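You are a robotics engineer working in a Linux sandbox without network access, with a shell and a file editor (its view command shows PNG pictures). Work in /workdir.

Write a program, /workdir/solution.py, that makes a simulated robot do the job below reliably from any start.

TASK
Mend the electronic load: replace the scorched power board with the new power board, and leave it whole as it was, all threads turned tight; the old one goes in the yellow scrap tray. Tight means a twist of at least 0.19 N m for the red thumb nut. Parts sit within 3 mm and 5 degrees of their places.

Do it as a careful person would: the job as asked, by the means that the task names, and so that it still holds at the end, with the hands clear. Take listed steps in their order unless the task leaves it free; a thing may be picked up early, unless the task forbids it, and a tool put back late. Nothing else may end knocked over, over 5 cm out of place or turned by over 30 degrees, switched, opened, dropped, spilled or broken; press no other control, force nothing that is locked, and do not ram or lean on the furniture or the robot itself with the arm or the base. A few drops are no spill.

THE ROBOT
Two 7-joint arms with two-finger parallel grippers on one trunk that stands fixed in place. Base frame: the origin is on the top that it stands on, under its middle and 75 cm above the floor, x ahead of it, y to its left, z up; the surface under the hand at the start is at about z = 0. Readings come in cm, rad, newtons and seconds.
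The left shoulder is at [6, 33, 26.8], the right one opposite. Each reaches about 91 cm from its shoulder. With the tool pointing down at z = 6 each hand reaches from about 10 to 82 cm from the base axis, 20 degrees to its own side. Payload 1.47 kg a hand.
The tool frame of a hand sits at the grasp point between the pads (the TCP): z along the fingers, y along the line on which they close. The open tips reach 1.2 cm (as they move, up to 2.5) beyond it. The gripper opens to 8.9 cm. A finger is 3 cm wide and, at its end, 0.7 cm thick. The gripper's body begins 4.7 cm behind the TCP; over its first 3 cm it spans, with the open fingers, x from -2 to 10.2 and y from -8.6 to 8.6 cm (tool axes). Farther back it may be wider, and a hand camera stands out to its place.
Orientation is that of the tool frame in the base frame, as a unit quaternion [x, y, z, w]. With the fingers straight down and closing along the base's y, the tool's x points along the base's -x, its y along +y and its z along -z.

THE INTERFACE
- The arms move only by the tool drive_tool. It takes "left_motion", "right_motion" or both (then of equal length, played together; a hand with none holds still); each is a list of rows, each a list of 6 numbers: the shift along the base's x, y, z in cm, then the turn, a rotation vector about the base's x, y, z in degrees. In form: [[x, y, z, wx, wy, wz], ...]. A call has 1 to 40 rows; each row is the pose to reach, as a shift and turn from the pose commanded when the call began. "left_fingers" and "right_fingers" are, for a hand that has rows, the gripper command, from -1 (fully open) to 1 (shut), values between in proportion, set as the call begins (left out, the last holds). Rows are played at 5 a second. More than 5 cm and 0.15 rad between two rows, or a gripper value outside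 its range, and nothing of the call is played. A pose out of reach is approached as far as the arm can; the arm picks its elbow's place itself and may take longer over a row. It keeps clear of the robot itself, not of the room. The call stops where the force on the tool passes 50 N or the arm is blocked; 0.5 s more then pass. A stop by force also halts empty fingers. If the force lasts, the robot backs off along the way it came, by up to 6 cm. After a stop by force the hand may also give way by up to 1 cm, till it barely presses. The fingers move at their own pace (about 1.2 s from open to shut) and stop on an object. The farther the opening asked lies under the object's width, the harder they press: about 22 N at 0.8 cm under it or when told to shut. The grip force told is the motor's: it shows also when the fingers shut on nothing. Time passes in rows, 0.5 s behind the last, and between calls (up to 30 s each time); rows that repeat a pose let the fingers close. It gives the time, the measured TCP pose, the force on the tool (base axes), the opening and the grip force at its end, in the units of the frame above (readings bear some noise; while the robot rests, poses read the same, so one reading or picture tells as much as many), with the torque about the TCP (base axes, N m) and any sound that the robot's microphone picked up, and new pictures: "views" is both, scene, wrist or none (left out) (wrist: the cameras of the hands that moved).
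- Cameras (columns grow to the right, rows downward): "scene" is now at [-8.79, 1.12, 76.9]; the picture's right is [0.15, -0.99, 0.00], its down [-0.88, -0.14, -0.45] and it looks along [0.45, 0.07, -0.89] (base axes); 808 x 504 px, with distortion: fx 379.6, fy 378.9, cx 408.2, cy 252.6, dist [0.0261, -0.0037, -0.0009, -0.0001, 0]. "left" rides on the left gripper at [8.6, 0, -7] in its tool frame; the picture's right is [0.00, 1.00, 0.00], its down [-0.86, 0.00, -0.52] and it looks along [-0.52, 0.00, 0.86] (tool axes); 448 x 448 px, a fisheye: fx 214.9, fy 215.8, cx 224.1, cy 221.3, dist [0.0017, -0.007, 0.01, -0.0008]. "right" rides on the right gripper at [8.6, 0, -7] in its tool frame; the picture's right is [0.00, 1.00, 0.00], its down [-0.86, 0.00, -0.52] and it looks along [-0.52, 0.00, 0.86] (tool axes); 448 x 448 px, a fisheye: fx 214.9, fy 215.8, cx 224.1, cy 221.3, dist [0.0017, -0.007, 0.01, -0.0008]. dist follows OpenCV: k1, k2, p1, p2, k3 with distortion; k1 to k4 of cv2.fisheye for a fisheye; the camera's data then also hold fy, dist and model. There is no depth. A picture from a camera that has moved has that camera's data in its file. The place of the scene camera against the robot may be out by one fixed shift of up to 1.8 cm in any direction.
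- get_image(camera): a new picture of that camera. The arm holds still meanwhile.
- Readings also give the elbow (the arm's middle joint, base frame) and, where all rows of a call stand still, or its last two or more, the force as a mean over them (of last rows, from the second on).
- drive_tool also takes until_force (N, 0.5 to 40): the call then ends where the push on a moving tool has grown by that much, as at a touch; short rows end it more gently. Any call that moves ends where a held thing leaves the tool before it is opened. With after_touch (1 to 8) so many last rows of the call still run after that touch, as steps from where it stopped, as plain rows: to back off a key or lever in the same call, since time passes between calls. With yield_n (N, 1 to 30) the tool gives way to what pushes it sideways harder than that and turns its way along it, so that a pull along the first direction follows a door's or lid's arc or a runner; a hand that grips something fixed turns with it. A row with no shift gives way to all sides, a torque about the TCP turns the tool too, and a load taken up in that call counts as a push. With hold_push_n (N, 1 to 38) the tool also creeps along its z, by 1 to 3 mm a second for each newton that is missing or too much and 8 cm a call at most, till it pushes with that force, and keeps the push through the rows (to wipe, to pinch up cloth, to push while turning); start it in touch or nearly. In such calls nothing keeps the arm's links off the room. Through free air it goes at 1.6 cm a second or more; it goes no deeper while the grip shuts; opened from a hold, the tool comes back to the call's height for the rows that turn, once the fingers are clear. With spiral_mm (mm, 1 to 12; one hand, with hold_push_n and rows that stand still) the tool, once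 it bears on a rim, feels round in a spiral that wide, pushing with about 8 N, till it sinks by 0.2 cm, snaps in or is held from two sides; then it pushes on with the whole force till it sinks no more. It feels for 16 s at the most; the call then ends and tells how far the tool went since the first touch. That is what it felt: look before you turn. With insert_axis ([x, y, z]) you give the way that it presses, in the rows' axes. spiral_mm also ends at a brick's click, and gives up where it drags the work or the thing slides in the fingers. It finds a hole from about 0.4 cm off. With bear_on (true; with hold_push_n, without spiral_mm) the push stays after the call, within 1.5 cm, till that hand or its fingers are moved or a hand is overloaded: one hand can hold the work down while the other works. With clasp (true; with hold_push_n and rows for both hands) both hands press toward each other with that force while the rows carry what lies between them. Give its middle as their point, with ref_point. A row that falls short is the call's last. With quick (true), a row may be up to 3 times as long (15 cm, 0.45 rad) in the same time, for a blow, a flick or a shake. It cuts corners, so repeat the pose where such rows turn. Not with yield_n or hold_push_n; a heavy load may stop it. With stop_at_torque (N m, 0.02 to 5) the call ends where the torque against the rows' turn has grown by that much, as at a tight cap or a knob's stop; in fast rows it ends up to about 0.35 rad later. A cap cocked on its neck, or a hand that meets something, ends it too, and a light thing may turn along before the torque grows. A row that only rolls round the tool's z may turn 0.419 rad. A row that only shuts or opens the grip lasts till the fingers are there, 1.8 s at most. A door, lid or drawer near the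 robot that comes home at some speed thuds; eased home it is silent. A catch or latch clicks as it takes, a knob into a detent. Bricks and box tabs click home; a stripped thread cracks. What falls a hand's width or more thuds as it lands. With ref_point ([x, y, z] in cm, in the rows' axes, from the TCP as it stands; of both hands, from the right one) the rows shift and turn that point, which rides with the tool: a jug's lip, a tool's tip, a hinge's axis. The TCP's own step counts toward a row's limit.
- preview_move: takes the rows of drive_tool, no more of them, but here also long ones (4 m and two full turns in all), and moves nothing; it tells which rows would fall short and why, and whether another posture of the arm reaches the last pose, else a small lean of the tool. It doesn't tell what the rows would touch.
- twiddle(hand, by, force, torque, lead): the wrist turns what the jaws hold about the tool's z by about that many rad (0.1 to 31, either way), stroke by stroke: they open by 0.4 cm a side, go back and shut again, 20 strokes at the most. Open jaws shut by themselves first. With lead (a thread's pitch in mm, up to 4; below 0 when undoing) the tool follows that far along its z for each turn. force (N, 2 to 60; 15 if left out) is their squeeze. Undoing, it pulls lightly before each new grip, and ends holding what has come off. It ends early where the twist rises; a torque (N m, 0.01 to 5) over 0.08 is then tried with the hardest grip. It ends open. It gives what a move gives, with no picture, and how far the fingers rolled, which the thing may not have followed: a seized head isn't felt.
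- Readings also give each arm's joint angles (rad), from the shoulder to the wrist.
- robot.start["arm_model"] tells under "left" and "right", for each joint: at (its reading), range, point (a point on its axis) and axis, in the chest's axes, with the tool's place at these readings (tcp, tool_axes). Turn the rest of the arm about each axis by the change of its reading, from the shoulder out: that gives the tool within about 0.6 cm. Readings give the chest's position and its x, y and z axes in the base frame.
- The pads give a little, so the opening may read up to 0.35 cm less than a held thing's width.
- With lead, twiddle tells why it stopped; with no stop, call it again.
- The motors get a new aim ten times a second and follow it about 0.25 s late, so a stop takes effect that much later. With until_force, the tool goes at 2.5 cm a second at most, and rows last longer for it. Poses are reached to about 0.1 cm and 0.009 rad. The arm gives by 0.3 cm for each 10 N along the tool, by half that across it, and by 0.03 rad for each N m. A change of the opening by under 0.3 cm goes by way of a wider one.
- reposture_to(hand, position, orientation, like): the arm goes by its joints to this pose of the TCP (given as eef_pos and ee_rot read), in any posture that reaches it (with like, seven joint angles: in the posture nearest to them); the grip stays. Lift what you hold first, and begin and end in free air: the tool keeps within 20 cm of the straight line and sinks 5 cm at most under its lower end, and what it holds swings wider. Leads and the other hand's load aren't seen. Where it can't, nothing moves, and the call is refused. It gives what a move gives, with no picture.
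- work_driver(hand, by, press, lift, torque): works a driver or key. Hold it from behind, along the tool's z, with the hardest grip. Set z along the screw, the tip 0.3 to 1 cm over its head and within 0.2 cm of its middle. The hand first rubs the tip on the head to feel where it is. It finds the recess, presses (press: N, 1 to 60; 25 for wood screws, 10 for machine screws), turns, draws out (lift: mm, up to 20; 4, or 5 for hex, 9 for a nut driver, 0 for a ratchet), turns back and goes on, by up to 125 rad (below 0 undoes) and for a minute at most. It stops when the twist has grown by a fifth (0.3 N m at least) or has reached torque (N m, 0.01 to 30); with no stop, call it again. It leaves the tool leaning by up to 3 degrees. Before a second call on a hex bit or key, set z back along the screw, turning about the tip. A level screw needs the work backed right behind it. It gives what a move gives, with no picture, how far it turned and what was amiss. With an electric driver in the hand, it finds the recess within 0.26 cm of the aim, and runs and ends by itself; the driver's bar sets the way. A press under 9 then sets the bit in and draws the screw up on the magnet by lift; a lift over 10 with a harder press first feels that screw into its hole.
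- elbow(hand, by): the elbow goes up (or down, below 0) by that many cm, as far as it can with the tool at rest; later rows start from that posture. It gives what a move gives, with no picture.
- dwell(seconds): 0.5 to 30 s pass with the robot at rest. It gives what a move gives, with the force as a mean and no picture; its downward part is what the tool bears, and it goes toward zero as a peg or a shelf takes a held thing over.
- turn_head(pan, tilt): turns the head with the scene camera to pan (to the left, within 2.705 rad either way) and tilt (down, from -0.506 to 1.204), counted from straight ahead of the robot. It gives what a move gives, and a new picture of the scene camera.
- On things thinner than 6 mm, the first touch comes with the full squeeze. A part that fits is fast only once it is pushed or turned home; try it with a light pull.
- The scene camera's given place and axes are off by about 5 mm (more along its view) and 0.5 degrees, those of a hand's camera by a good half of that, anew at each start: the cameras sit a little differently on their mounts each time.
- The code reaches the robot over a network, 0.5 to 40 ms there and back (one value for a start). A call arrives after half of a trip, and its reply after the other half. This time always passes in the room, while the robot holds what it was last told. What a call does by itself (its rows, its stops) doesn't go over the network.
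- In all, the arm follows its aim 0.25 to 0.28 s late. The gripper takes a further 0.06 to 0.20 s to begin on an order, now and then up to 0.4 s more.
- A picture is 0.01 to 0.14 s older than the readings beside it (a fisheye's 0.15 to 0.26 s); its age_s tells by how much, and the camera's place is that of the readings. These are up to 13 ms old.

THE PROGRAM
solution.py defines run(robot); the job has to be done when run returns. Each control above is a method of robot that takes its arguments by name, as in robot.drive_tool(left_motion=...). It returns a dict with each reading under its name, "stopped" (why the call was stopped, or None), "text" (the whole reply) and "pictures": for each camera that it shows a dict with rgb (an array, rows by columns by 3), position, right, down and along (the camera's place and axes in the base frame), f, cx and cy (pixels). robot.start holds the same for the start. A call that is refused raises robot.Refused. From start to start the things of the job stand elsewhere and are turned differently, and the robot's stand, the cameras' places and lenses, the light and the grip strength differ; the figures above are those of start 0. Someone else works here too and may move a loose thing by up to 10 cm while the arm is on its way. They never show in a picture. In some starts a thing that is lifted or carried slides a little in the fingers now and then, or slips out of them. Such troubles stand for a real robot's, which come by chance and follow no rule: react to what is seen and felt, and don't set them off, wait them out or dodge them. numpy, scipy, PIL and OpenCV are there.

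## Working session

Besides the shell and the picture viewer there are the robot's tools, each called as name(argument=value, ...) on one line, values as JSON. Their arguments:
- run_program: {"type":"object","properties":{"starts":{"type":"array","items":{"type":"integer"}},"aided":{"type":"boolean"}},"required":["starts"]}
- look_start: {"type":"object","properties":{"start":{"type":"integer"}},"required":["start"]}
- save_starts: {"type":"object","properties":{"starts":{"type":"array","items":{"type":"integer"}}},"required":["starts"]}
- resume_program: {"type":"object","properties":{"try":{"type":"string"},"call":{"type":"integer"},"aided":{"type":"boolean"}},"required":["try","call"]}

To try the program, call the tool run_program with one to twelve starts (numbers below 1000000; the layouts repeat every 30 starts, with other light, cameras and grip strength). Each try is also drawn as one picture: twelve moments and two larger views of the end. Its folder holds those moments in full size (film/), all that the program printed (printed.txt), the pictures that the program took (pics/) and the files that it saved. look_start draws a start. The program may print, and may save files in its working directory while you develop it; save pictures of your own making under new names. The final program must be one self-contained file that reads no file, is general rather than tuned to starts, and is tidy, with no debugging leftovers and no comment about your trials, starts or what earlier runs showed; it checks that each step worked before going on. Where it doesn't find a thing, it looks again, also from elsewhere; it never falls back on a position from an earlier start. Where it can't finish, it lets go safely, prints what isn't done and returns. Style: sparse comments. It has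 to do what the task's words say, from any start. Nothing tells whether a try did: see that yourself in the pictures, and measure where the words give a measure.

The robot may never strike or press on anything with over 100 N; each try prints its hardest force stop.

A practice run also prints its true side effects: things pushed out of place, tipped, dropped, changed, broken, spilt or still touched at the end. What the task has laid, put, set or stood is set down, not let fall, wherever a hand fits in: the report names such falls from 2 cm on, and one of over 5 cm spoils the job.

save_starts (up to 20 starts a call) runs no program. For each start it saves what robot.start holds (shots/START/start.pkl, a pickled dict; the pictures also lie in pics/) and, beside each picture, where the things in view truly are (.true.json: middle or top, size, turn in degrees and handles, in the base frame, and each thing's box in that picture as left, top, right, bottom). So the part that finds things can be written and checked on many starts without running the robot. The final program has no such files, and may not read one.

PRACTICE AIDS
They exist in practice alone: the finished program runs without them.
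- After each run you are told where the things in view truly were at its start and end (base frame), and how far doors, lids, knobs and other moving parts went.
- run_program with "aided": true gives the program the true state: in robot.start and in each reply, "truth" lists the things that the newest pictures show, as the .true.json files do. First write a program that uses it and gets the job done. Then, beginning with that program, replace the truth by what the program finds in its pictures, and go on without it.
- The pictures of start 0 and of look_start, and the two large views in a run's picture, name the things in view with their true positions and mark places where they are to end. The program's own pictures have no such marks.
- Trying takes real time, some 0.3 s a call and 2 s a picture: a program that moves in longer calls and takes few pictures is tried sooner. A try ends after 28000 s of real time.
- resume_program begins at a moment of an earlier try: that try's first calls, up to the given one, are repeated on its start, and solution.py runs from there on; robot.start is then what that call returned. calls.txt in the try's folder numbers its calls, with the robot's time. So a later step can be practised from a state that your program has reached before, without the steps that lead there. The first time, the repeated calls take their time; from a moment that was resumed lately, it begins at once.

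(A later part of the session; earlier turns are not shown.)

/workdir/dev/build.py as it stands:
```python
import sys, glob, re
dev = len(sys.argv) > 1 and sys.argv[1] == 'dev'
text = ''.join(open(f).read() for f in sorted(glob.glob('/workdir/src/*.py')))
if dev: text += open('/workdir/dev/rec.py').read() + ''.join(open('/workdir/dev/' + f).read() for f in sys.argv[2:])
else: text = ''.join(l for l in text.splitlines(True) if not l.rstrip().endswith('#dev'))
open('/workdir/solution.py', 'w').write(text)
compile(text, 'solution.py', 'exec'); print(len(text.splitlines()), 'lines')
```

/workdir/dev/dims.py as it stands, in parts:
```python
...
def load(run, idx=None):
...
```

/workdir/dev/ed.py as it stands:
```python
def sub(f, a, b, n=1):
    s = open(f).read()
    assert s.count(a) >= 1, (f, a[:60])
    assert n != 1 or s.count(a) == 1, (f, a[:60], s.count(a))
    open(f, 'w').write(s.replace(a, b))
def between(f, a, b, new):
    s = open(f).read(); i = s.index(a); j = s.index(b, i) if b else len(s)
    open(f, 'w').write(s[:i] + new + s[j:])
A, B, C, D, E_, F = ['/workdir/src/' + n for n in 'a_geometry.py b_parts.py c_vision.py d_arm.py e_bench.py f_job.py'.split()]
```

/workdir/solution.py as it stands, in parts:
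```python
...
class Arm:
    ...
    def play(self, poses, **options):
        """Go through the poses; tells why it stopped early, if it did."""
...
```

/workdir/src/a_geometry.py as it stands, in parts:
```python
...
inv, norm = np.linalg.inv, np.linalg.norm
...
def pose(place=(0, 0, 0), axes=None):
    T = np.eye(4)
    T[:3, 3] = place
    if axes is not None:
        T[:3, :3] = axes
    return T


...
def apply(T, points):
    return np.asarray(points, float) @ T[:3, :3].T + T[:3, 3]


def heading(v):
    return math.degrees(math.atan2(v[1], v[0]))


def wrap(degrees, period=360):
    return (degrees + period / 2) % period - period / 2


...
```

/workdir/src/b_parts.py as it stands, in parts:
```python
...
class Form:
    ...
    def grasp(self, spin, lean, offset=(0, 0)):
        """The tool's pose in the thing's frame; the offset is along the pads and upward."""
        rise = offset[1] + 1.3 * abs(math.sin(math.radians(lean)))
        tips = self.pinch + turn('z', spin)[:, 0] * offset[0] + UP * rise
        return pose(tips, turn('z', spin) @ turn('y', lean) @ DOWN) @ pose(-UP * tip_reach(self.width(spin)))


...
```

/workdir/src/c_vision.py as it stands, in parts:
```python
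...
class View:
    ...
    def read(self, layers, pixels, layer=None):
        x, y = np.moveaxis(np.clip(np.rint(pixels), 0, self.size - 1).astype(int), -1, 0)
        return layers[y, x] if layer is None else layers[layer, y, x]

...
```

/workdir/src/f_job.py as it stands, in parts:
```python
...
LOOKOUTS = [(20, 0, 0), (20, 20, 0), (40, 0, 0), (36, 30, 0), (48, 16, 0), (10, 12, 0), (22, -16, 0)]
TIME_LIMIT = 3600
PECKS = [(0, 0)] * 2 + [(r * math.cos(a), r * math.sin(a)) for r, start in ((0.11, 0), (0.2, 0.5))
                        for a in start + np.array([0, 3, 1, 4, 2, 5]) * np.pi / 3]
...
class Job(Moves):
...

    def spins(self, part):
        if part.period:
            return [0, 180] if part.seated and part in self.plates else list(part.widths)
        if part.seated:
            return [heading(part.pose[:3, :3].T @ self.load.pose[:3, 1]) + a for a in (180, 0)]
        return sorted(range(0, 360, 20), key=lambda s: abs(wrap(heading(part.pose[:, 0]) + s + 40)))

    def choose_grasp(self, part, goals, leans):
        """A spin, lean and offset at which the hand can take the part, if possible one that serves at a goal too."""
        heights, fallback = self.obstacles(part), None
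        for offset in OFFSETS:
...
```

```bash
cd /workdir; cat > /tmp/e1.py <<'EOF'
exec(open('dev/ed.py').read())
sub(F, '''    def spins(self, part):
        if part.period:
            return [0, 180] if part.seated and part in self.plates else list(part.widths)
        if part.seated:
            return [heading(part.pose[:3, :3].T @ self.load.pose[:3, 1]) + a for a in (180, 0)]
        return sorted(range(0, 360, 20), key=lambda s: abs(wrap(heading(part.pose[:, 0]) + s + 40)))
''', '''    def spins(self, part):
        """The spins of the hand to try; last come those at which the head's mast may block the hand's view."""
        if part.seated and part.period:
            return [0, 180] if part in self.plates else list(part.widths)
        if part.seated:
            return [heading(part.pose[:3, :3].T @ self.load.pose[:3, 1]) + a for a in (180, 0)]
        spins = sorted(range(0, 360, 20), key=lambda s: abs(wrap(heading(part.pose[:, 0]) + s + 40)))
        return sorted(part.widths if part.period else spins,
                      key=lambda s: norm(apply(part.pose @ part.grasp(s, 0), HAND_CAMERA)[:2]) < MAST_SHADE)
''')
sub(F, "TIME_LIMIT = 3600\n", "HAND_CAMERA, MAST_SHADE = np.array([8.6, 0, -7]), 10.0\nTIME_LIMIT = 3600\n")
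EOF
python3 /tmp/e1.py; sed -n 470,930p src/f_job.py; cat dev/cases.py; cat dev/resume.py
```

```text
            return self.set_down(part)
        try:
            spin, lean, offset = self.close_on(part, choose)
        except Cramped:
            return self.lift(part) if part.tipping else None
        self.have(part, spin, lean, offset)
        goal = part.pose @ part.grasp(spin, part.tipping[1], offset)
        self.arm.rise(1, 8)
        self.travel(raised(goal, CARRY - 0.8))
        self.arm.meets(raised(goal, 0.7), 3)
        self.arm.meets(raised(goal, -0.5), 3, 0.12)
        self.let_go(self.arm.tool @ self.hold)
        part.lost = True

    def way_out(self, part):
        """A short level shift that gets a part away from walls and toward the middle of the table."""
        body = apply(part.pose, part.shape.points)
        level = abs(self.bench.heights(self.standing(part)) - body[:, 2].min()) < 0.35
        room = cv2.distanceTransform(np.uint8(level), cv2.DIST_L2, 5) * CELL
        ways = [turn('z', a)[:, 0] * length for a in range(0, 360, 15) for length in (2.5, 5)]
        ways = [w for w in ways if all((room[cells(body + w * t)] == 0).sum() <= (room[cells(body)] == 0).sum()
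                                       for t in (0.25, 0.5, 0.75, 1))]
        return max(ways, default=None, key=lambda w: min(room[cells(body + w)].min(), 2.5)
                   - 0.15 * norm((part.middle() + w - OPEN_AIR[0])[:2]))

    def drag(self, part):
        """Draw a part that cannot be gripped into the open, with the shut fingertips on top of it."""
        arm, heights, way = self.arm, self.obstacles(part), self.way_out(part)
        body = apply(part.pose, part.shape.points)
        top = Form(part.shape, 0, body[body[:, 2] > body[:, 2].max() - 0.2].mean(0), {0: 0})
        touches = (top.grasp(spin, lean, offset) for lean in LEANS for offset in OFFSETS[:5]
                   for spin in range(0, -360, -30))
        for T in touches if way is not None else ():
            path = [pose(way * t) @ T for t in (0, 0.5, 1)]
            if all(self.clear(U, 0, heights) for U in path) and all(map(self.in_reach, path[::2])):
                note('drag', part.name, T[:3, 3], way)  #dev
                self.travel(raised(T, LOOK), 0)
                part.lost = True
                if arm.meets(raised(T, -0.6), 4, 0.15):
                    arm.play([arm.aim] * 3 + line(arm.aim, pose(way) @ arm.aim, 0.4), hold_push_n=5)
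                    part.pose = pose(way) @ part.pose
                arm.rise(LOOK + 1, 15)
                arm.aim = arm.tool
                return
        raise Trouble(f'the {part.name} is out of reach')

    def take(self, part, goals=(), leans=LEANS):
        for _ in range(10):
            if part.lost:
                self.hunt(part)
            if self.held is part and not part.tipping:
                return
            try:
                self.tip_up(part) if part.tipping else self.lift(part, goals, leans)
            except Cramped:
                if part.seated:
                    raise
                self.drag(part)
        raise Trouble(f'the {part.name} cannot be taken up')

    def give_way(self):
        """A small shift with the sideways push on the tool."""
        push = self.arm.force() * [1, 1, 0]
        return pose(push * 0.05 / max(norm(push), 1.5))

    def height_over(self, goal):
        return (self.arm.tool @ self.hold)[2, 3] - goal[2, 3]

    def lower(self, goal, shift=np.eye(4), careful=()):
        """Lower the held part until it touches, slowly where that is expected; gives its height over the goal."""
        target, rows = shift @ goal @ inv(self.hold), []
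        height = self.arm.aim[2, 3] - target[2, 3]
        start = self.arm.aim[:3, 3] - target[:3, 3]
        while height > -0.35:
            height -= 0.1 if any(-0.35 < height - level < 0.65 for level in (0, *careful)) else 0.35
            aside = 0 if rows else start * [0.5, 0.5, 0]
            rows.append(pose(target[:3, 3] + UP * height + aside, self.arm.aim[:3, :3]))
        touched = self.arm.play(rows, until_force=3)
        note('lower', self.held.name, bool(touched), round(self.height_over(goal), 2), ((self.arm.tool @ self.hold) - goal)[:2, 3] * 10)  #dev
        return self.height_over(goal)

    def let_go(self, T):
        part, self.held = self.held, None
        part.pose = T
        self.arm.grip(self.width + part.slack)
        if self.arm.rise(LOOK, 8, 0.5):
            raise Trouble(f'the fingers caught on the {part.name}')
        self.arm.go([self.arm.aim])

    def first_landing(self, goals):
        heights = self.obstacles()
        return next((goal for goal in goals if self.lands(self.held, goal, self.hold, self.width, heights)), None)

    def spots(self, part, taken, margin, strain):
        """Poses on the bare table with room round them; first those near the load and away from the robot."""
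        grid = self.bench.grid[::4, ::4].reshape(-1, 3)
        right, left, mast = (norm(grid[:, :2] - self.arm.shoulder[:2] * side, axis=1) for side in (1, [1, -1], 0))
        ahead = grid[:, 0]
        ease = np.min([right - 18, 69 - right, left - 17, mast - 11, ahead - 4, self.load.pose[0, 3] + 8 - ahead], 0)
        cost = norm(grid - self.load.pose[:3, 3], axis=1) + 3 * np.maximum(5 - ease, 0) + 1.2 * np.maximum(30 - left, 0)
        grid, cost = grid[ease > -strain], cost[ease > -strain]
        room, found = cv2.distanceTransform(np.uint8(~taken), cv2.DIST_L2, 5) * CELL, []
        spins = (-110, -80, -140, -50, -170) if part.tipping else (0, -45, -90, 45, -135, 90, -180)
        for spin in spins:
            T = flat(0, 0, 0, heading(self.load.pose[:, 0]) + spin)
            fits = room[cells(grid[:, None] + apply(T, part.shape.points))].min(1) > margin * (1.4 if part.round else 1)
            found += [(cost[i] + abs(spin - spins[0]) / 25, pose(grid[i]) @ T) for i in np.flatnonzero(fits)]
        return [T for _, T in sorted(found, key=lambda f: f[0])]

    def arrange(self, parts, taken, heights, *limits):
        """A spot for each of the parts, or None."""
        if not parts:
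            return {}
        part, tried = parts[0], []
        hold, width = (self.hold, self.width) if part is self.held else (inv(part.grasp(0, 0)), part.width(0))
        for T in self.spots(part, taken, *limits):
            fresh = len(tried) < 15 and all(part.apart(T, U) > 4 for U in tried)
            if fresh and self.lands(part, T, hold, width, heights):
                rest = self.arrange(parts[1:], taken | footprint(apply(T, part.shape.corners)), heights, *limits)
                if rest is not None:
                    return {part: T, **rest}
                tried.append(T)
        return None

    def parking(self, part):
        """A spot for the held part that leaves room for the two plates."""
        heights = self.bench.heights(self.standing())
        taken = ~self.bench.bare | (heights > 0)
        taken |= grown(np.uint8(footprint(apply(self.load.pose, self.load.shape.corners))), 1) > 0
        plates = [p for p in self.plates if p is part or p.seated and self.old.seated and not part.tipping]
        for parts, strain in ((plates + [part] * (part not in plates), 0), ([part], 0), ([part], 4), ([part], 9)):
            for margin in (1.5, 0.7):
                spots = self.arrange(parts, taken, grown(heights, 0.25), margin, strain)
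                if spots:
                    return spots[part]
        raise Trouble(f'there is no room for the {part.name}')

    def vacant(self, view, part, goal):
        self.screen(view)
        points = self.bench.grid[grown(np.uint8(footprint(apply(goal, part.shape.corners))), 1) > 0]
        points = points[view.seen(points, [])]
        note('vacant', len(points), len(points) and (view.read(view.table, view.project(points)) < 0.5).mean())  #dev
        return (view.read(view.table, view.project(points)) < 0.5).sum() < 0.25 * len(points) + 10

    def park(self, part):
        self.take(part)
        self.set_down(part)

    def set_down(self, part):
        goal = self.parking(part)
        self.travel(raised(goal @ inv(self.hold), CARRY))
        view = self.look()
        self.check_hold(view)
        if self.vacant(view, part, goal):
            self.arm.go(self.arm.between(self.arm.aim, raised(goal @ inv(self.hold), CARRY - 0.5), 2))
            if self.lower(goal) < (1.2 if part.round else 0.45):
                self.let_go(goal)
                self.follow(part, self.look())
                return
        self.bench.bare &= ~footprint(apply(goal, part.shape.corners))
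        raise Trouble(f'something is in the way of the {part.name}')

    def tray_goals(self):
        return [self.tray.pose @ flat(0, 0, TRAY_FLOOR, a + b) @ pose((0.7, 0, 0))
                for b in (0, 12, -12) for a in (0, 180)]

    def carry(self, part, goals, base):
        """Bring a part to above a goal on a base that may have been moved; gives the goal."""
        self.take(part, goals())
        for _ in range(4):
            now = self.arm.aim @ self.hold
            goal = self.first_landing(sorted(goals(), key=lambda T: turned(T, now)))
            if goal is None:
                self.set_down(part)
                raise Trouble(f'the {part.name} needs another grip')
            on_base = inv(base.pose) @ goal
            self.travel(raised(goal @ inv(self.hold), self.drop(part, goal)))
            view, hold = self.look(), self.hold
            self.check_hold(view)
            if self.follow(base, view) and part.apart(hold, self.hold) < 0.3:
                return base.pose @ on_base
        raise Trouble(f'the {part.name} could not be lined up')

    def in_tray(self, part):
        corners = apply(inv(self.tray.pose) @ part.pose, part.shape.corners)
        return part in self.standing() and (abs(corners) < [6.3, 4.8, 4]).all()

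    def scrap(self, part):
        if part.lost:
            self.hunt(part)
        if self.in_tray(part):
            return
        goal = self.carry(part, self.tray_goals, self.tray)
        self.arm.go(self.arm.between(self.arm.aim, raised(goal @ inv(self.hold), CARRY - 0.3), 2))
        if self.lower(goal) > 0.6:
            raise Trouble(f'the {part.name} does not go into the tray')
        self.let_go(goal)
        self.follow(part, self.look())
        if not self.in_tray(part):
            raise Trouble(f'the {part.name} is not in the tray')

    def seat_goals(self, part):
        return [self.load.pose @ part.seat @ flat(0, 0, 0, spin) for spin in ((0,) if part.period else (-90, 90))]

    def pecks(self, part, goal):
        """Hold the part just over its place, a little differently each time; gives the goal and the shift."""
        on_load = inv(self.load.pose) @ goal
        for count, (x, y) in enumerate(PECKS):
            if count:
                self.arm.rise(part.depth + (0.3 if count % 4 != 1 else 1) - self.height_over(goal), 10)
            if count % 4 == 1:
                self.arm.go([self.arm.aim])
                view = self.look()
                self.check_hold(view, 0.27 if count == 1 else 0.12)
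                if not self.follow(self.load, view):
                    raise Trouble('the load has moved')
                goal = self.load.pose @ on_load
            shift = goal @ flat(x, y, 0, 0.5 * (count % 3 - 1) * (count > 1 and not part.round)) @ inv(goal)
            self.arm.go(self.arm.between(self.arm.aim, raised(shift @ goal @ inv(self.hold), part.depth + 0.3), 2))
            yield goal, shift
        self.arm.rise(part.depth + 1 - self.height_over(goal), 10)
        self.set_down(part)
        part.lost = True
        raise Trouble(f'the {part.name} does not go onto its place')

    def fit(self, part):
        """Put a part on its seat, over the studs or into the frame; where it catches, press lightly, then feel round."""
        for goal, shift in self.pecks(part, self.carry(part, lambda: self.seat_goals(part), self.load)):
            self.lower(goal, shift, [part.depth])
            for rows, options in ((14, {}), (3, {'spiral_mm': 2, 'insert_axis': [0, 0, -1]})):
                if SEATED < self.height_over(goal) < part.depth - 0.4:
                    self.arm.play([self.arm.aim] * rows, hold_push_n=4, **options)
                    note('spiral' if options else 'press', round(self.height_over(goal), 2), self.arm.reply['stopped'])  #dev
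            if self.height_over(goal) <= SEATED:
                break
        part.seated = True
        self.let_go(goal)
        self.confirm(part)

    def misplacement(self, part, view):
        """How far from its seat the picture shows a part."""
        self.screen(view, part)
        seat = self.load.pose @ part.seat
        T = refine([view], part.shape, seat, ON_SEAT)
        note('seat', part.name, round(view.likeness(part.shape, T), 2), (inv(seat) @ T)[:3, 3], rotvec((inv(seat) @ T)[:3, :3]))  #dev
        return part.apart(seat, T) if view.likeness(part.shape, T) > part.sure * 0.7 else math.inf

    def confirm(self, part):
        view = self.look()
        if self.follow(self.load, view) and self.misplacement(part, view) < 0.3:
            return
        for view in self.views_of(part.middle(), (0, -90, -180), 15):
            if self.follow(self.load, view) and self.misplacement(part, view) < 0.3:
                return
        part.seated, part.lost = False, True
        raise Trouble(f'the {part.name} is not on its seat')

    def arc(self, nut):
        """The lean of the hand, and the lowest and highest spin about the stud, for its strokes."""
        arm, seat = self.arm, self.load.pose @ nut.seat
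        heights, best = self.obstacles(nut), (0, 0, 0)
        middle = arm.middle_yaw(seat @ nut.grasp(0, 0)) - heading(seat[:, 0])
        spins = middle + np.arange(-144, 145, 12.0)
        spare = pose(UP * LOOK + (seat[:3, 3] - arm.shoulder) * [0.016, 0.016, 0])
        for lean in (0, 6, 10, 14):
            poses = [seat @ nut.grasp(spin, lean) for spin in spins]
            lead = self.lead_in(poses[12]) + poses[12:0:-4]
            short = arm.short_rows(lead + [spare @ T for T in poses])
            free = [len(lead) + i + 1 not in short and self.clear(T, 3.5, heights, False) for i, T in enumerate(poses)]
            for high in range(len(spins) - 1, -1, -1):
                low = high
                while free[high] and low > 0 and free[low - 1]:
                    low -= 1
                if spins[high] - spins[low] > best[2] - best[1] + 1:
                    best = lean, spins[low], spins[high]
            if best[2] - best[1] > 130:
                break
        note('arc', nut.name, np.array(best))  #dev
        if best[2] - best[1] < 45:
            raise Trouble(f'the {nut.name} is out of reach')
        return best

    def swing(self, centre, degrees, climb):
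        """Rows that turn the hand about an upright axis."""
        start = self.arm.aim
        count = max(1, math.ceil(abs(degrees) / (21 if tilt(start @ pose(axes=DOWN)) < 0.6 else 8)))
        return [flat(*centre[:2], climb * t, degrees * t) @ flat(*-centre[:2]) @ start
                for t in np.arange(1, count + 1) / count]

    def stroke(self, centre, degrees, climb, **options):
        return self.arm.play(self.swing(centre, degrees, climb), **options)

    def regrip(self, nut, spin, lean):
        """Open, turn back to the given spin, and shut on the nut again."""
        arm, target = self.arm, nut.pose @ nut.grasp(spin, lean)
        rows = self.swing(nut.pose[:3, 3], arm.attitude(target)[0] - arm.attitude(arm.aim)[0], 0)
        arm.grip(nut.width(0) + nut.slack)
        arm.go(rows + arm.between(rows[-1], target, 1))
        self.shut(nut, nut.width(0))

    def on_thread(self):
        return self.arm.rise(0.5, 4, 0.1)

    def grip_on_stud(self, nut, end):
        arcs = []

        def choose():
            nut.pose = raised(self.load.pose @ nut.seat, nut.pose[2, 3] - nut.seat[2, 3])
            arcs.append(self.arc(nut))
            return arcs[-1][end], arcs[-1][0]

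        self.close_on(nut, choose)
        return arcs[-1]

    def unscrew(self, nut):
        lean, low, high = self.grip_on_stud(nut, 1)
        climb = THREAD_PITCH * (high - low) / 360
        for _ in range(math.ceil(1.6 * nut.depth / climb)):
            self.have(nut, low, lean)
            self.held = self.arm.holding = None
            if self.stroke(nut.pose[:3, 3], high - low, climb):
                raise Trouble(f'the {nut.name} does not turn')
            nut.pose = raised(nut.pose, climb)
            if not self.on_thread():
                self.held, self.arm.holding = nut, self.width
                note('free', nut.pose[2, 3])  #dev
                return
            self.regrip(nut, low, lean)
        raise Trouble(f'the {nut.name} does not come off')

    def start_thread(self, nut):
        lean, low, high = self.arc(nut)
        climb = THREAD_PITCH * (high - low) / 360
        self.take(nut, (), (lean, *LEANS))
        goal = self.carry(nut, lambda: [self.load.pose @ nut.seat @ flat(0, 0, 0, high)], self.load)
        for goal, shift in self.pecks(nut, goal):
            square = inv(nut.grasp(0, lean))
            if nut.apart(self.hold, square) > 0.4 or turned(self.hold, square) > 5:
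                self.set_down(nut)
                raise Trouble(f'the {nut.name} needs another grip')
            self.arm.rise(-0.7, 3, 0.1)
            height, centre = self.height_over(goal), (shift @ goal)[:3, 3]
            note('touch', round(height, 2), ((self.arm.tool @ self.hold) - goal)[:2, 3] * 10)  #dev
            if abs(height - nut.depth + 0.05) > 0.25:
                continue
            before = self.arm.attitude(self.arm.aim)[0]
            cocked = self.stroke(centre, low - high, -climb - 0.03, stop_at_torque=0.15)
            if not cocked and self.on_thread():
                self.held, nut.seated = None, True
                nut.pose = raised(self.load.pose @ nut.seat, height - climb)
                self.regrip(nut, high, lean)
                return lean, low, high
            self.stroke(centre, before - self.arm.attitude(self.arm.aim)[0], climb)

    def screw_on(self, nut):
        arm, twists = self.arm, []
        lean, low, high = self.grip_on_stud(nut, 2) if nut.seated else self.start_thread(nut)
        for _ in range(math.ceil(1.5 * nut.depth / THREAD_PITCH * 360 / (high - low)) + 3):
            before = arm.attitude(arm.aim)[0]
            snug = self.stroke(nut.pose[:3, 3], low - high, THREAD_PITCH * (low - high) / 360, stop_at_torque=0.12)
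            climb = THREAD_PITCH * (arm.attitude(arm.aim)[0] - before) / 360
            nut.pose = raised(nut.pose, max(climb, nut.seat[2, 3] - nut.pose[2, 3]))
            note('stroke', round(nut.pose[2, 3], 3), snug and snug[:70], arm.reply['right_wrist_force'], arm.reply['right_ft_torque'])  #dev
            self.regrip(nut, high, lean)
            if snug or nut.pose[2, 3] < nut.seat[2, 3] + 0.01:
                if self.tighten(nut, twists):
                    self.held, self.width = nut, nut.width(0)
                    self.let_go(self.load.pose @ nut.seat)
                    return self.confirm(nut)
                if len(twists) > 5 * TIGHTENING_STEPS:
                    break
                self.regrip(nut, high, lean)
        raise Trouble(f'the {nut.name} does not get tight')

    def tighten(self, nut, twists):
        """Turn on in small steps and add the twists to the list; tells whether they show a tight nut.

        Where the pads slip over the knurls before the full twist is there, the peaks have to be high enough.
        """
        for _ in range(TIGHTENING_STEPS):
            self.stroke(nut.pose[:3, 3], -4, 0)
            twists.append(self.arm.reply['right_ft_torque'][2])
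            if sum(twists[-3:]) / 3 >= TIGHT:
                note('twists', np.array(twists), self.arm.reply['right_grip_force'])  #dev
                return True
        note('twists', np.array(twists), self.arm.reply['right_grip_force'])  #dev
        return len(twists) >= 3 * TIGHTENING_STEPS and np.mean(sorted(twists)[-8:]) > TIGHT_ENOUGH

    def recover(self):
        """Get the hand clear after a step has failed."""
        arm = self.arm
        if self.held and not arm.holding:
            part, self.held = self.held, None
            part.pose, part.seated, part.lost = arm.tool @ self.hold, False, True
        if not self.held and arm.opening < 3.4:
            arm.grip(3.4)
        if arm.aim[2, 3] < 15 and arm.rise(LOOK, 10) == OUT_OF_REACH:
            away = OPEN_AIR[1] - arm.aim[:3, 3]
            arm.meets(pose(3 * away / norm(away)) @ arm.aim, 6)
            arm.rise(LOOK, 10)

    def insist(self, step, part):
        """Try a step until it works; tells whether it did."""
        for _ in range(6):
            if self.arm.reply['clock'] > TIME_LIMIT:
                break
            try:
                if self.upset:
                    self.recover()
                self.upset = False
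                step(part)
                return True
            except (Trouble, self.arm.robot.Refused) as trouble:
                print(f'{part.name}: {trouble}')
                note('TROUBLE', part.name, trouble)  #dev
                self.upset = True
        return False

    def steps(self):
        return ([(f'take off the {p.name}', self.park, p) for p in (*self.nuts, self.fan, *self.spacers, self.sink)]
                + [('put the scorched board in the tray', self.scrap, self.old)]
                + [(f'fit the {p.name}', self.fit, p) for p in (self.new, self.sink, *self.spacers[::-1], self.fan)]
                + [(f'screw on the {p.name}', self.screw_on, p) for p in self.nuts[::-1]])

    def withdraw(self):
        self.recover()
        if self.held:
            try:
                self.set_down(self.held)
            except Trouble:
                self.recover()
        if self.held:
            self.arm.rise(-self.arm.aim[2, 3], 3, 0.3)
            self.let_go(self.arm.tool @ self.hold)
        self.travel(pose(OPEN_AIR[1], DOWN), 8.8)


def run(robot):
    job = Job(robot)
    JOB.append(job)  #dev
    undone = job.steps()
    try:
        job.survey()
        for name, step, part in job.steps():
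            note('STEP', name)  #dev
            if job.insist(step, part):
                undone.remove((name, step, part))
            elif step != job.screw_on or job.held:
                break
    except (Trouble, robot.Refused) as trouble:
        print(f'Stopped: {trouble}.')
    print(f'Not done: {", ".join(step[0] for step in undone)}.' if undone else 'The load is mended.')
    try:
        if job.bench:
            job.withdraw()
    except (Trouble, robot.Refused) as trouble:
        print(f'The hand could not withdraw: {trouble}.')
CASES = [('031_start203', 382, 40, 10, 12), ('031_start197', 303, 29, 7, 11)]
def _restore(job, run, i, first):
    sh = _pk.load(open(f'/workdir/runs/{run}/shots.pkl', 'rb')); st0, _ = _pk.load(open(f'/workdir/runs/{run}/log.pkl', 'rb'))
    def put(st):
        for t in (job.load, job.tray, *job.parts):
            e = st['poses'][t.name]; t.pose, t.seated, t.form, t.lost = e[0], e[1], t.forms[e[2]], e[3]
    now = job.arm.reply; job.arm.reply = sh[0][3]; v = View(sh[0][2]['pictures']['scene']); v.hand = []
    job.spot(job.load, v, WORK, 34); job.level_head(v); seen = job.load.pose
    for t in (job.tray, job.new): job.spot(t, v, WORK, 34)
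    shift = sh[8][2]['state']['poses']['load'][0] @ inv(seen); v.camera = shift @ v.camera
    for t in (job.load, job.tray, *job.parts): t.pose = shift @ t.pose
    job.bench = Bench(v, job.standing(), job.limbs()); job.arm.reply = now
    put(sh[i][2]['state']); job.mount = sh[i][2]['state']['mount']
_steps, _init = Job.steps, Job.__init__
def _pick(robot):
    import glob
    for run, call, shot, first, last in CASES:
        _, log = _pk.load(open(f'/workdir/runs/{run}/log.pkl', 'rb'))
        sh = _pk.load(open(f'/workdir/runs/{run}/shots.pkl', 'rb'))[shot][3]
        if norm(np.subtract(sh['right_eef_pos'], robot.start['right_eef_pos'])) < 0.3: return run, shot, first, last
    raise RuntimeError('no case')
def _new_init(job, robot):
    job.case = _pick(robot); st0, _ = _pk.load(open(f'/workdir/runs/{job.case[0]}/log.pkl', 'rb'))
    robot.start = {**robot.start, 'arm_model': st0['arm_model']}; LIMIT[0] = robot.start['clock'] + 600; _init(job, robot)
Job.__init__ = _new_init
Job.steps = lambda job: _steps(job)[job.case[2]:job.case[3]]
Job.survey = lambda job: _restore(job, *job.case[:3])
```

```bash
cd /workdir; python3 dev/build.py dev; timeout 400 python3 dev/mock.py 016_start47 2>&1 | tail -4; python3 dev/build.py dev cases.py resume.py
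```

```text
1837 lines
The load is mended.
016_start47 clock 746 calls 492 cpu 6
1864 lines
```

resume_program(try="031_start203", call=382)

```text
start 203: the program ran to its end; ended at 617 s after 72 calls; force stops 0; side effects: none; picture: runs/034_start203/film.png
truly, at the start (base frame, cm): new power board middle [3.6, 12.1, 0.9], turned 6.0 degrees; heat sink middle [27.4, 19.0, 6.5], turned -90.0 degrees; cooling fan middle [27.4, 19.0, 9.0], turned -90.0 degrees; white spacer middle [27.4, 24.6, 6.9], turned -90.0 degrees; white spacer middle [27.4, 13.4, 6.9], turned -90.0 degrees; red thumb nut middle [27.4, 24.6, 9.4], turned -90.0 degrees; red thumb nut middle [27.4, 13.4, 9.4], turned -90.0 degrees; scorched power board middle [26.0, 19.0, 5.5], turned -90.0 degrees; scrap top [24.0, 3.0, 0.4], turned -94.0 degrees; electronic load leaflet middle [45.3, 17.3, 13.3], turned -94.0 degrees; round buzzer middle [35.5, -8.9, 1.9], turned -90.0 degrees; orange cube relay middle [30.5, -8.9, 2.9], turned -90.0 degrees; purple driver module middle [35.5, -14.1, 2.1], turned -90.0 degrees; three-way terminal middle [30.5, -14.1, 2.1], turned -90.0 degrees; red driver module middle [25.5, -8.9, 2.1], turned -90.0 degrees; yellow scrap tray middle [24.0, 3.0, 1.4], turned -94.0 degrees
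truly, at the end (base frame, cm): new power board middle [26.0, 18.9, 5.5], turned -90.0 degrees; heat sink middle [27.4, 19.0, 6.5], turned -90.0 degrees; cooling fan middle [27.4, 18.9, 9.0], turned -90.0 degrees; white spacer middle [27.4, 13.4, 6.9], turned -50.0 degrees; red thumb nut middle [14.0, -3.0, 1.0], turned -101.0 degrees; red thumb nut middle [13.1, 3.0, 1.0], turned 23.0 degrees; scorched power board middle [25.2, 2.8, 1.3], turned -93.0 degrees; scrap top [24.0, 3.0, 0.4], turned -94.0 degrees; orange cube relay middle [30.5, -8.9, 2.9], turned -90.0 degrees; red driver module middle [25.5, -8.9, 2.1], turned -90.0 degrees; round buzzer middle [35.5, -8.9, 1.9], turned -90.0 degrees; three-way terminal middle [30.5, -14.1, 2.1], turned -90.0 degrees; blue cube relay middle [20.5, -8.9, 2.9], turned -90.0 degrees; four-way terminal middle [25.5, -14.1, 2.1], turned -90.0 degrees; purple driver module middle [35.5, -14.1, 2.1], turned -90.0 degrees; foam pad middle [25.5, -11.5, 0.8], turned -90.0 degrees
fan: it slipped out of the fingers
The load is mended.
```

```bash
cd /workdir; grep -v " go \[" runs/034_start203/notes.txt | cut -c1-200 | tail -70; cat runs/034_start203/printed.txt
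```

```text
   0   -1  510.6 spot load [0.82 0.68 0.48 0.43 0.47 0.44] [25.13 18.77 -0.  ] -0.2 False
   0   -1  510.6 spot scrap tray [0.71 0.71 0.71 0.4  0.4  0.7 ] [24.2   2.91  0.  ] 175.5 False
   0   -1  510.6 spot new board [0.86 0.86 0.17 0.12 0.14 0.12] [ 3.12 12.27  0.  ] 96.2 False
   0   -1  510.6 STEP fit the left spacer
   2   -1  510.6 grasp left spacer [0 0 0 0]
   3   -1  510.6 travel 0 2 top 6.4
   5    0  515.7 spot left spacer [0.08 0.67 0.28 0.32 0.28 0.67 0.24] [ 9.26 -1.52 -0.  ] -0.4 8.68
   7    0  515.7 grasp left spacer [240   0   0   0]
   8    0  515.7 travel 0 18 top 8.7
  12    1  523.3 spot left spacer [0.91] [ 9.22 -1.55 -0.  ] -48.0 0.05
  18    1  528.9 travel 0 30 top 13.6
  20    2  535.9 hold left spacer [0.23 0.24] [ 0.14 -0.   -0.17] [ 0.   -1.36  0.  ]
  20    2  535.9 spot load [0.81] [26.   18.86  0.  ] -0.0 0.05
  22    2  542.4 lower left spacer True 0.03 [ 0.32 -0.46]
  26    3  546.4 spot load [0.64 0.64 0.65 0.14 0.25 0.26 0.24] [25.95 18.88  0.  ] -0.3 0.08
  26    3  546.4 seat left spacer 0.47 [-0.02  0.    0.05] [-0.15 -0.09 -0.02]
  26    3  546.4 STEP fit the fan
  28    3  546.4 grasp fan [0 0 0 0]
  29    3  546.4 travel 0 21 top 12.7
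  33    4  555.8 spot fan [0.81] [  7.96 -11.98  -0.  ] -0.1 0.05
  39    4  561.9 travel 0 32 top 13.1
  40    4  563.1 TROUBLE fan it slipped out of the fingers
  42    4  566.5 hunt fan
  44    4  566.5 travel 0 5 top 16.0
  48    5  569.7 travel 0 13 top 16.0
  50    6  573.4 fallen fan [(0.82, 0, 7.9, -11.7, 0.1), (0.82, 0, 7.9, -11.7, 0.1), (0.82, 0, 7.9, -11.7, 0.1), (0.81, 0, 7.9, -11.7, 0.1), (0.81, 0, 7.9, -11.7, 0.1), (0.81, 0, 7.9, -11.7, 0.1)]
  52    6  573.4 grasp fan [0 0 0 0]
  53    6  573.4 travel 0 15 top 16.0
  55    7  589.2 spot fan [0.84] [  7.98 -11.76  -0.  ] -0.0 0.1
  61    7  595.3 travel 0 32 top 13.2
  63    8  602.7 hold fan [0.66 0.66] [ 0.   -0.02  0.02] [ 0.06  0.27 -0.1 ]
  63    8  602.7 spot load [0.99] [26.03 18.87  0.  ] -0.3 0.09
  65    8  607.3 lower fan True 0.02 [0.37 0.36]
  69    9  611.2 spot load [0.94] [25.97 18.85  0.  ] -0.4 0.06
  69    9  611.2 seat fan 0.65 [ 0.03 -0.02  0.02] [-0.03  0.34  0.38]
  71    9  613.5 travel 0 12 top 20.0
fan: it slipped out of the fingers
The load is mended.
```

View /workdir/runs/034_start203/film.png

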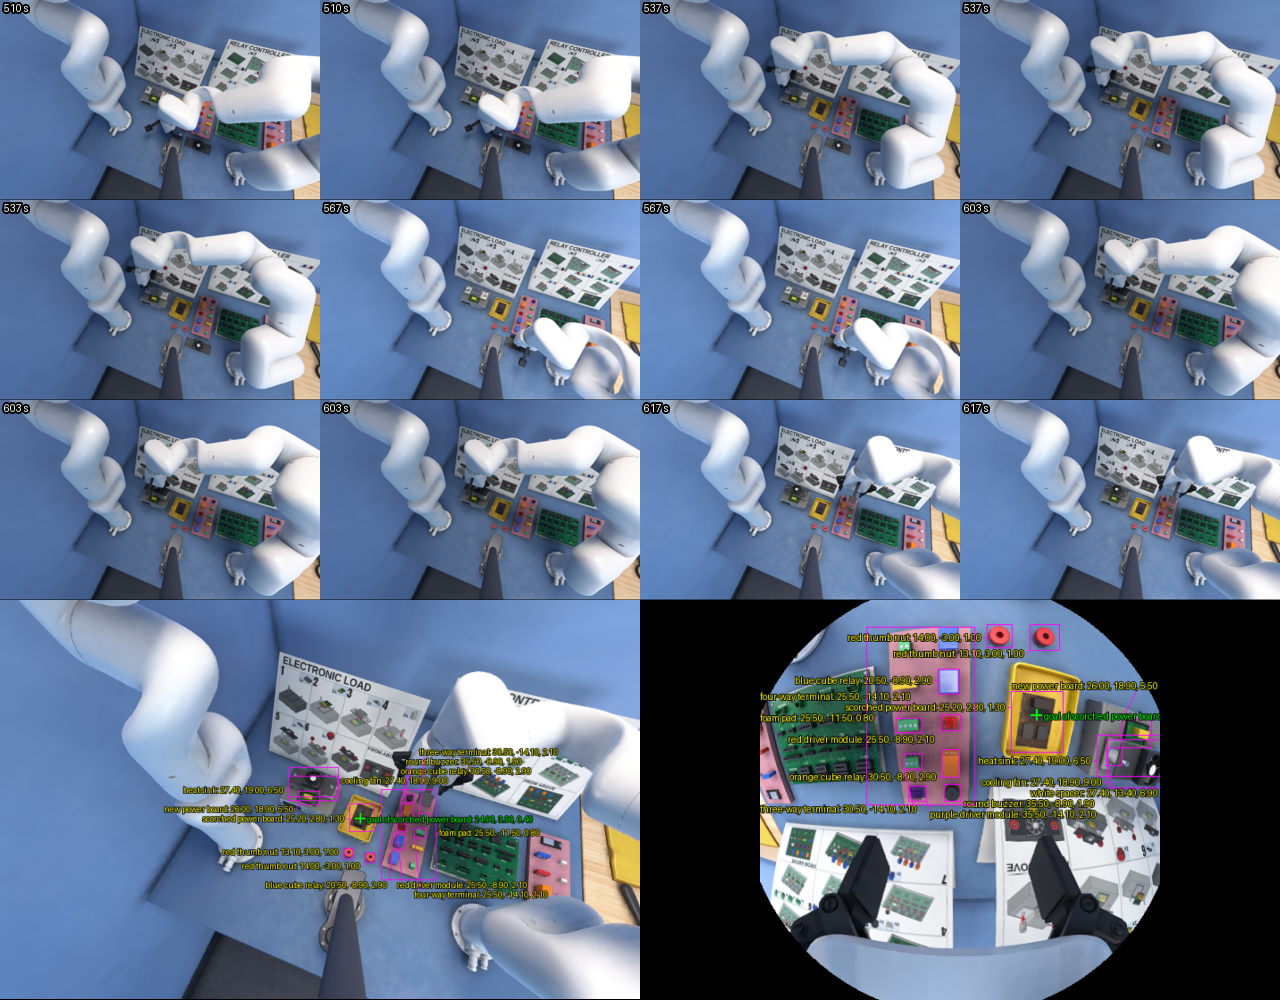

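```bash
cd /workdir; rm -rf /tmp/src_035; cp -r src /tmp/src_035; python3 dev/build.py; grep -n "note(\|JOB\|#dev\|open(\|pickle\|truth\|LIMIT\[" solution.py; awk 'length>120{print FILENAME": "FNR": "length}' solution.py; python3 -m pyflakes solution.py 2>&1 | head; python3 -c "import ast;ast.parse(open('solution.py').read())"; sed -n 1,60p solution.py; grep -n "#" solution.py | grep -v -- "-----"; cp solution.py /tmp/solution_035.py; cat dev/build.py; head -30 dev/mock.py
```

```text
1745 lines
solution.py: 1526: 121
python3.13: No module named pyflakes
"""Mend the electronic load with the right arm. Lengths are in cm, angles in degrees."""
import copy
import math
import re

import cv2
import numpy as np
from scipy import ndimage
from scipy.optimize import least_squares
from scipy.spatial.transform import Rotation

inv, norm = np.linalg.inv, np.linalg.norm
UP = np.array([0.0, 0.0, 1.0])
DOWN = np.diag([-1.0, 1.0, -1.0])


class Trouble(Exception):
    """A step did not work."""


class Lost(Trouble):
    """The held part has left the fingers."""


class Cramped(Trouble):
    """There is no room for the hand."""


# ---------------------------------------------------------------- geometry

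def turn(axis, degrees):
    return Rotation.from_euler(axis, degrees, degrees=True).as_matrix()


def pose(place=(0, 0, 0), axes=None):
    T = np.eye(4)
    T[:3, 3] = place
    if axes is not None:
        T[:3, :3] = axes
    return T


def flat(x, y, z=0.0, yaw=0.0):
    return pose((x, y, z), turn('z', yaw))


def raised(T, by):
    return pose(UP * by) @ T


def twist(v):
    return pose(v[:3], Rotation.from_rotvec(v[3:6]).as_matrix())


def apply(T, points):
    return np.asarray(points, float) @ T[:3, :3].T + T[:3, 3]


def heading(v):
    return math.degrees(math.atan2(v[1], v[0]))
182:# The load's frame has x from its front to its back and z up from the table.
741:            # Stops leave the robot's own aim a little unknown; the readings bring it back.
809:        # The head's mast hides the bare table just before its foot.
820:        # Large pale sheets are leaflets, which stand and lean back.
import sys, glob, re
dev = len(sys.argv) > 1 and sys.argv[1] == 'dev'
text = ''.join(open(f).read() for f in sorted(glob.glob('/workdir/src/*.py')))
if dev: text += open('/workdir/dev/rec.py').read() + ''.join(open('/workdir/dev/' + f).read() for f in sys.argv[2:])
else: text = ''.join(l for l in text.splitlines(True) if not l.rstrip().endswith('#dev'))
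open('/workdir/solution.py', 'w').write(text)
compile(text, 'solution.py', 'exec'); print(len(text.splitlines()), 'lines')
"""Kinematic smoke test of the dev build: perfect arm, perception stubbed; FORM makes a part fall that way."""
import sys, pickle, time
exec(open('/workdir/solution.py').read())
RUN = sys.argv[1]; FALL = {'left nut': (1, 18, 3.37, 0), 'right nut': (3, 22, 2, 100), 'left spacer': (1, 14, 15, 40), 'heat sink': (1, 15, 5, 70)} if len(sys.argv) > 2 else {}
sh = pickle.load(open(f'/workdir/runs/{RUN}/shots.pkl', 'rb')); reach = pickle.load(open('/workdir/runs/012_start0/reach.pkl', 'rb'))
class Mock:
    class Refused(Exception): pass
    def __init__(s):
        s.start = {**pickle.load(open('/workdir/shots/0/start.pkl', 'rb')), **sh[0][3]}; s.r = dict(s.start); s.r['stopped'] = None
    def T(s): return pose(s.r['right_eef_pos'], Rotation.from_quat(s.r['right_ee_rot']).as_matrix())
    def drive_tool(s, right_motion, right_fingers=None, **k):
        j = JOB[0]; m = np.array(right_motion); assert len(m) <= 40
        prev = np.zeros(6)
        for row in m:
            d = Rotation.from_rotvec(row[3:], degrees=True) * Rotation.from_rotvec(prev[3:], degrees=True).inv()
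            assert norm(row[:3] - prev[:3]) <= 5 and d.magnitude() <= (0.419 if norm(d.as_rotvec()[:2]) < 0.01 else 0.15), (row, prev); prev = row
        T = s.T(); row = m[-1].copy(); s.r = dict(s.r, stopped=None)
        if k.get('until_force') == 3 and abs(row[2] + 0.7) < 1e-6: row[2] = -0.35; s.r['stopped'] = 'on the row'
        if k.get('until_force') == 4 and (not j.held or j.held.pose[2, 3] < 2): 
            n = min(j.nuts, key=lambda n: norm((n.pose - T)[:2, 3]))
            if j.held or n.pose[2, 3] < 9.1: row[2] = 0.05; s.r['stopped'] = 'on the row'
        s.r['right_eef_pos'] = list(T[:3, 3] + row[:3]); s.r['right_ee_rot'] = list((Rotation.from_rotvec(row[3:], degrees=True) * Rotation.from_matrix(T[:3, :3])).as_quat())
        if right_fingers is not None: s.r['right_opening'] = WIDTH[0] if right_fingers == 1 else (1 - right_fingers) * 4.44
        if j.held and j.held.name in FALL and len(m) > 8 and not k: s.r['right_opening'] = 0
        s.r['clock'] += 0.2 * len(m) + 0.5 + (0.5 if right_fingers is not None else 0); s.r['right_ft_torque'] = [0, 0, 0.3]
        return s.r
    def dwell(s, **k): return s.r
    def preview_move(s, right_motion):
        T = s.T(); bad = [i + 1 for i, r in enumerate(right_motion) if norm((T[:3, 3] + r[:3])[:2] - [6, -33]) > 73]
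        return {'text': 'fall short: row ' + ', '.join(map(str, bad)) if bad else 'ok'}
```

```bash
cd /workdir; python3 - <<'EOF'
exec(open('dev/ed.py').read())
sub(F, '"""Put a part on its seat, over the studs or into the frame; where it catches, press lightly, then feel round."""', '"""Put a part over the studs or into the frame; where it catches, press lightly, then feel round."""')
EOF
python3 dev/build.py; awk 'length>120{print FILENAME": "FNR": "length}' solution.py; cp solution.py /tmp/solution_035.py; rm -rf /tmp/src_035; cp -r src /tmp/src_035
python3 - <<'EOF'
import ast, builtins, re
src = open('/workdir/solution.py').read(); t = ast.parse(src)
defined = set(dir(builtins))
for n in ast.walk(t):
    if isinstance(n, (ast.FunctionDef, ast.ClassDef)): defined.add(n.name)
    elif isinstance(n, ast.Name) and isinstance(n.ctx, ast.Store): defined.add(n.id)
    elif isinstance(n, ast.arg): defined.add(n.arg)
    elif isinstance(n, ast.alias): defined.add((n.asname or n.name).split('.')[0])
    elif isinstance(n, ast.ExceptHandler) and n.name: defined.add(n.name)
print('undefined', {n.id for n in ast.walk(t) if isinstance(n, ast.Name) and n.id not in defined})
names = [n.name for n in ast.walk(t) if isinstance(n, (ast.FunctionDef, ast.ClassDef))] + [n.id for n in ast.walk(t) if isinstance(n, ast.Name) and isinstance(n.ctx, ast.Store)] + [(n.asname or n.name) for n in ast.walk(t) if isinstance(n, ast.alias)]
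print('once', sorted({n for n in names if len(re.findall(r'\b%s\b' % re.escape(n), src)) == 1}))
for f in ast.walk(t):
    if isinstance(f, ast.FunctionDef):
        st = {n.id for n in ast.walk(f) if isinstance(n, ast.Name) and isinstance(n.ctx, ast.Store)}
        ld = {n.id for n in ast.walk(f) if isinstance(n, ast.Name) and isinstance(n.ctx, ast.Load)}
        if st - ld - {'_'}: print('unused local', f.name, st - ld - {'_'})
EOF
```

```text
1745 lines
undefined set()
once ['__getattr__', 'ndimage', 'run', 'touched']
unused local lower {'touched'}
```

```bash
cd /workdir; grep -n "ndimage" src/*.py dev/*.py | head; python3 - <<'EOF'
exec(open('dev/ed.py').read())
sub(A, 'from scipy import ndimage\n', '')
sub(F, '        touched = self.arm.play(rows, until_force=3)\n', '        self.arm.play(rows, until_force=3)\n')
sub(F, "self.held.name, bool(touched), ", "self.held.name, ")
EOF
python3 dev/build.py dev; timeout 300 python3 dev/mock.py 016_start47 fall 2>&1 | tail -3; python3 dev/build.py; cp solution.py /tmp/solution_035.py; rm -rf /tmp/src_035; cp -r src /tmp/src_035; md5sum solution.py
```

```text
src/a_geometry.py:8:from scipy import ndimage
dev/baseline_017.py:8:from scipy import ndimage
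1836 lines
heat sink: it slipped out of the fingers
The load is mended.
016_start47 clock 1023 calls 720 cpu 7
1744 lines
d8c2802cf7c91ff2d70191782bfc2cd4  solution.py
```

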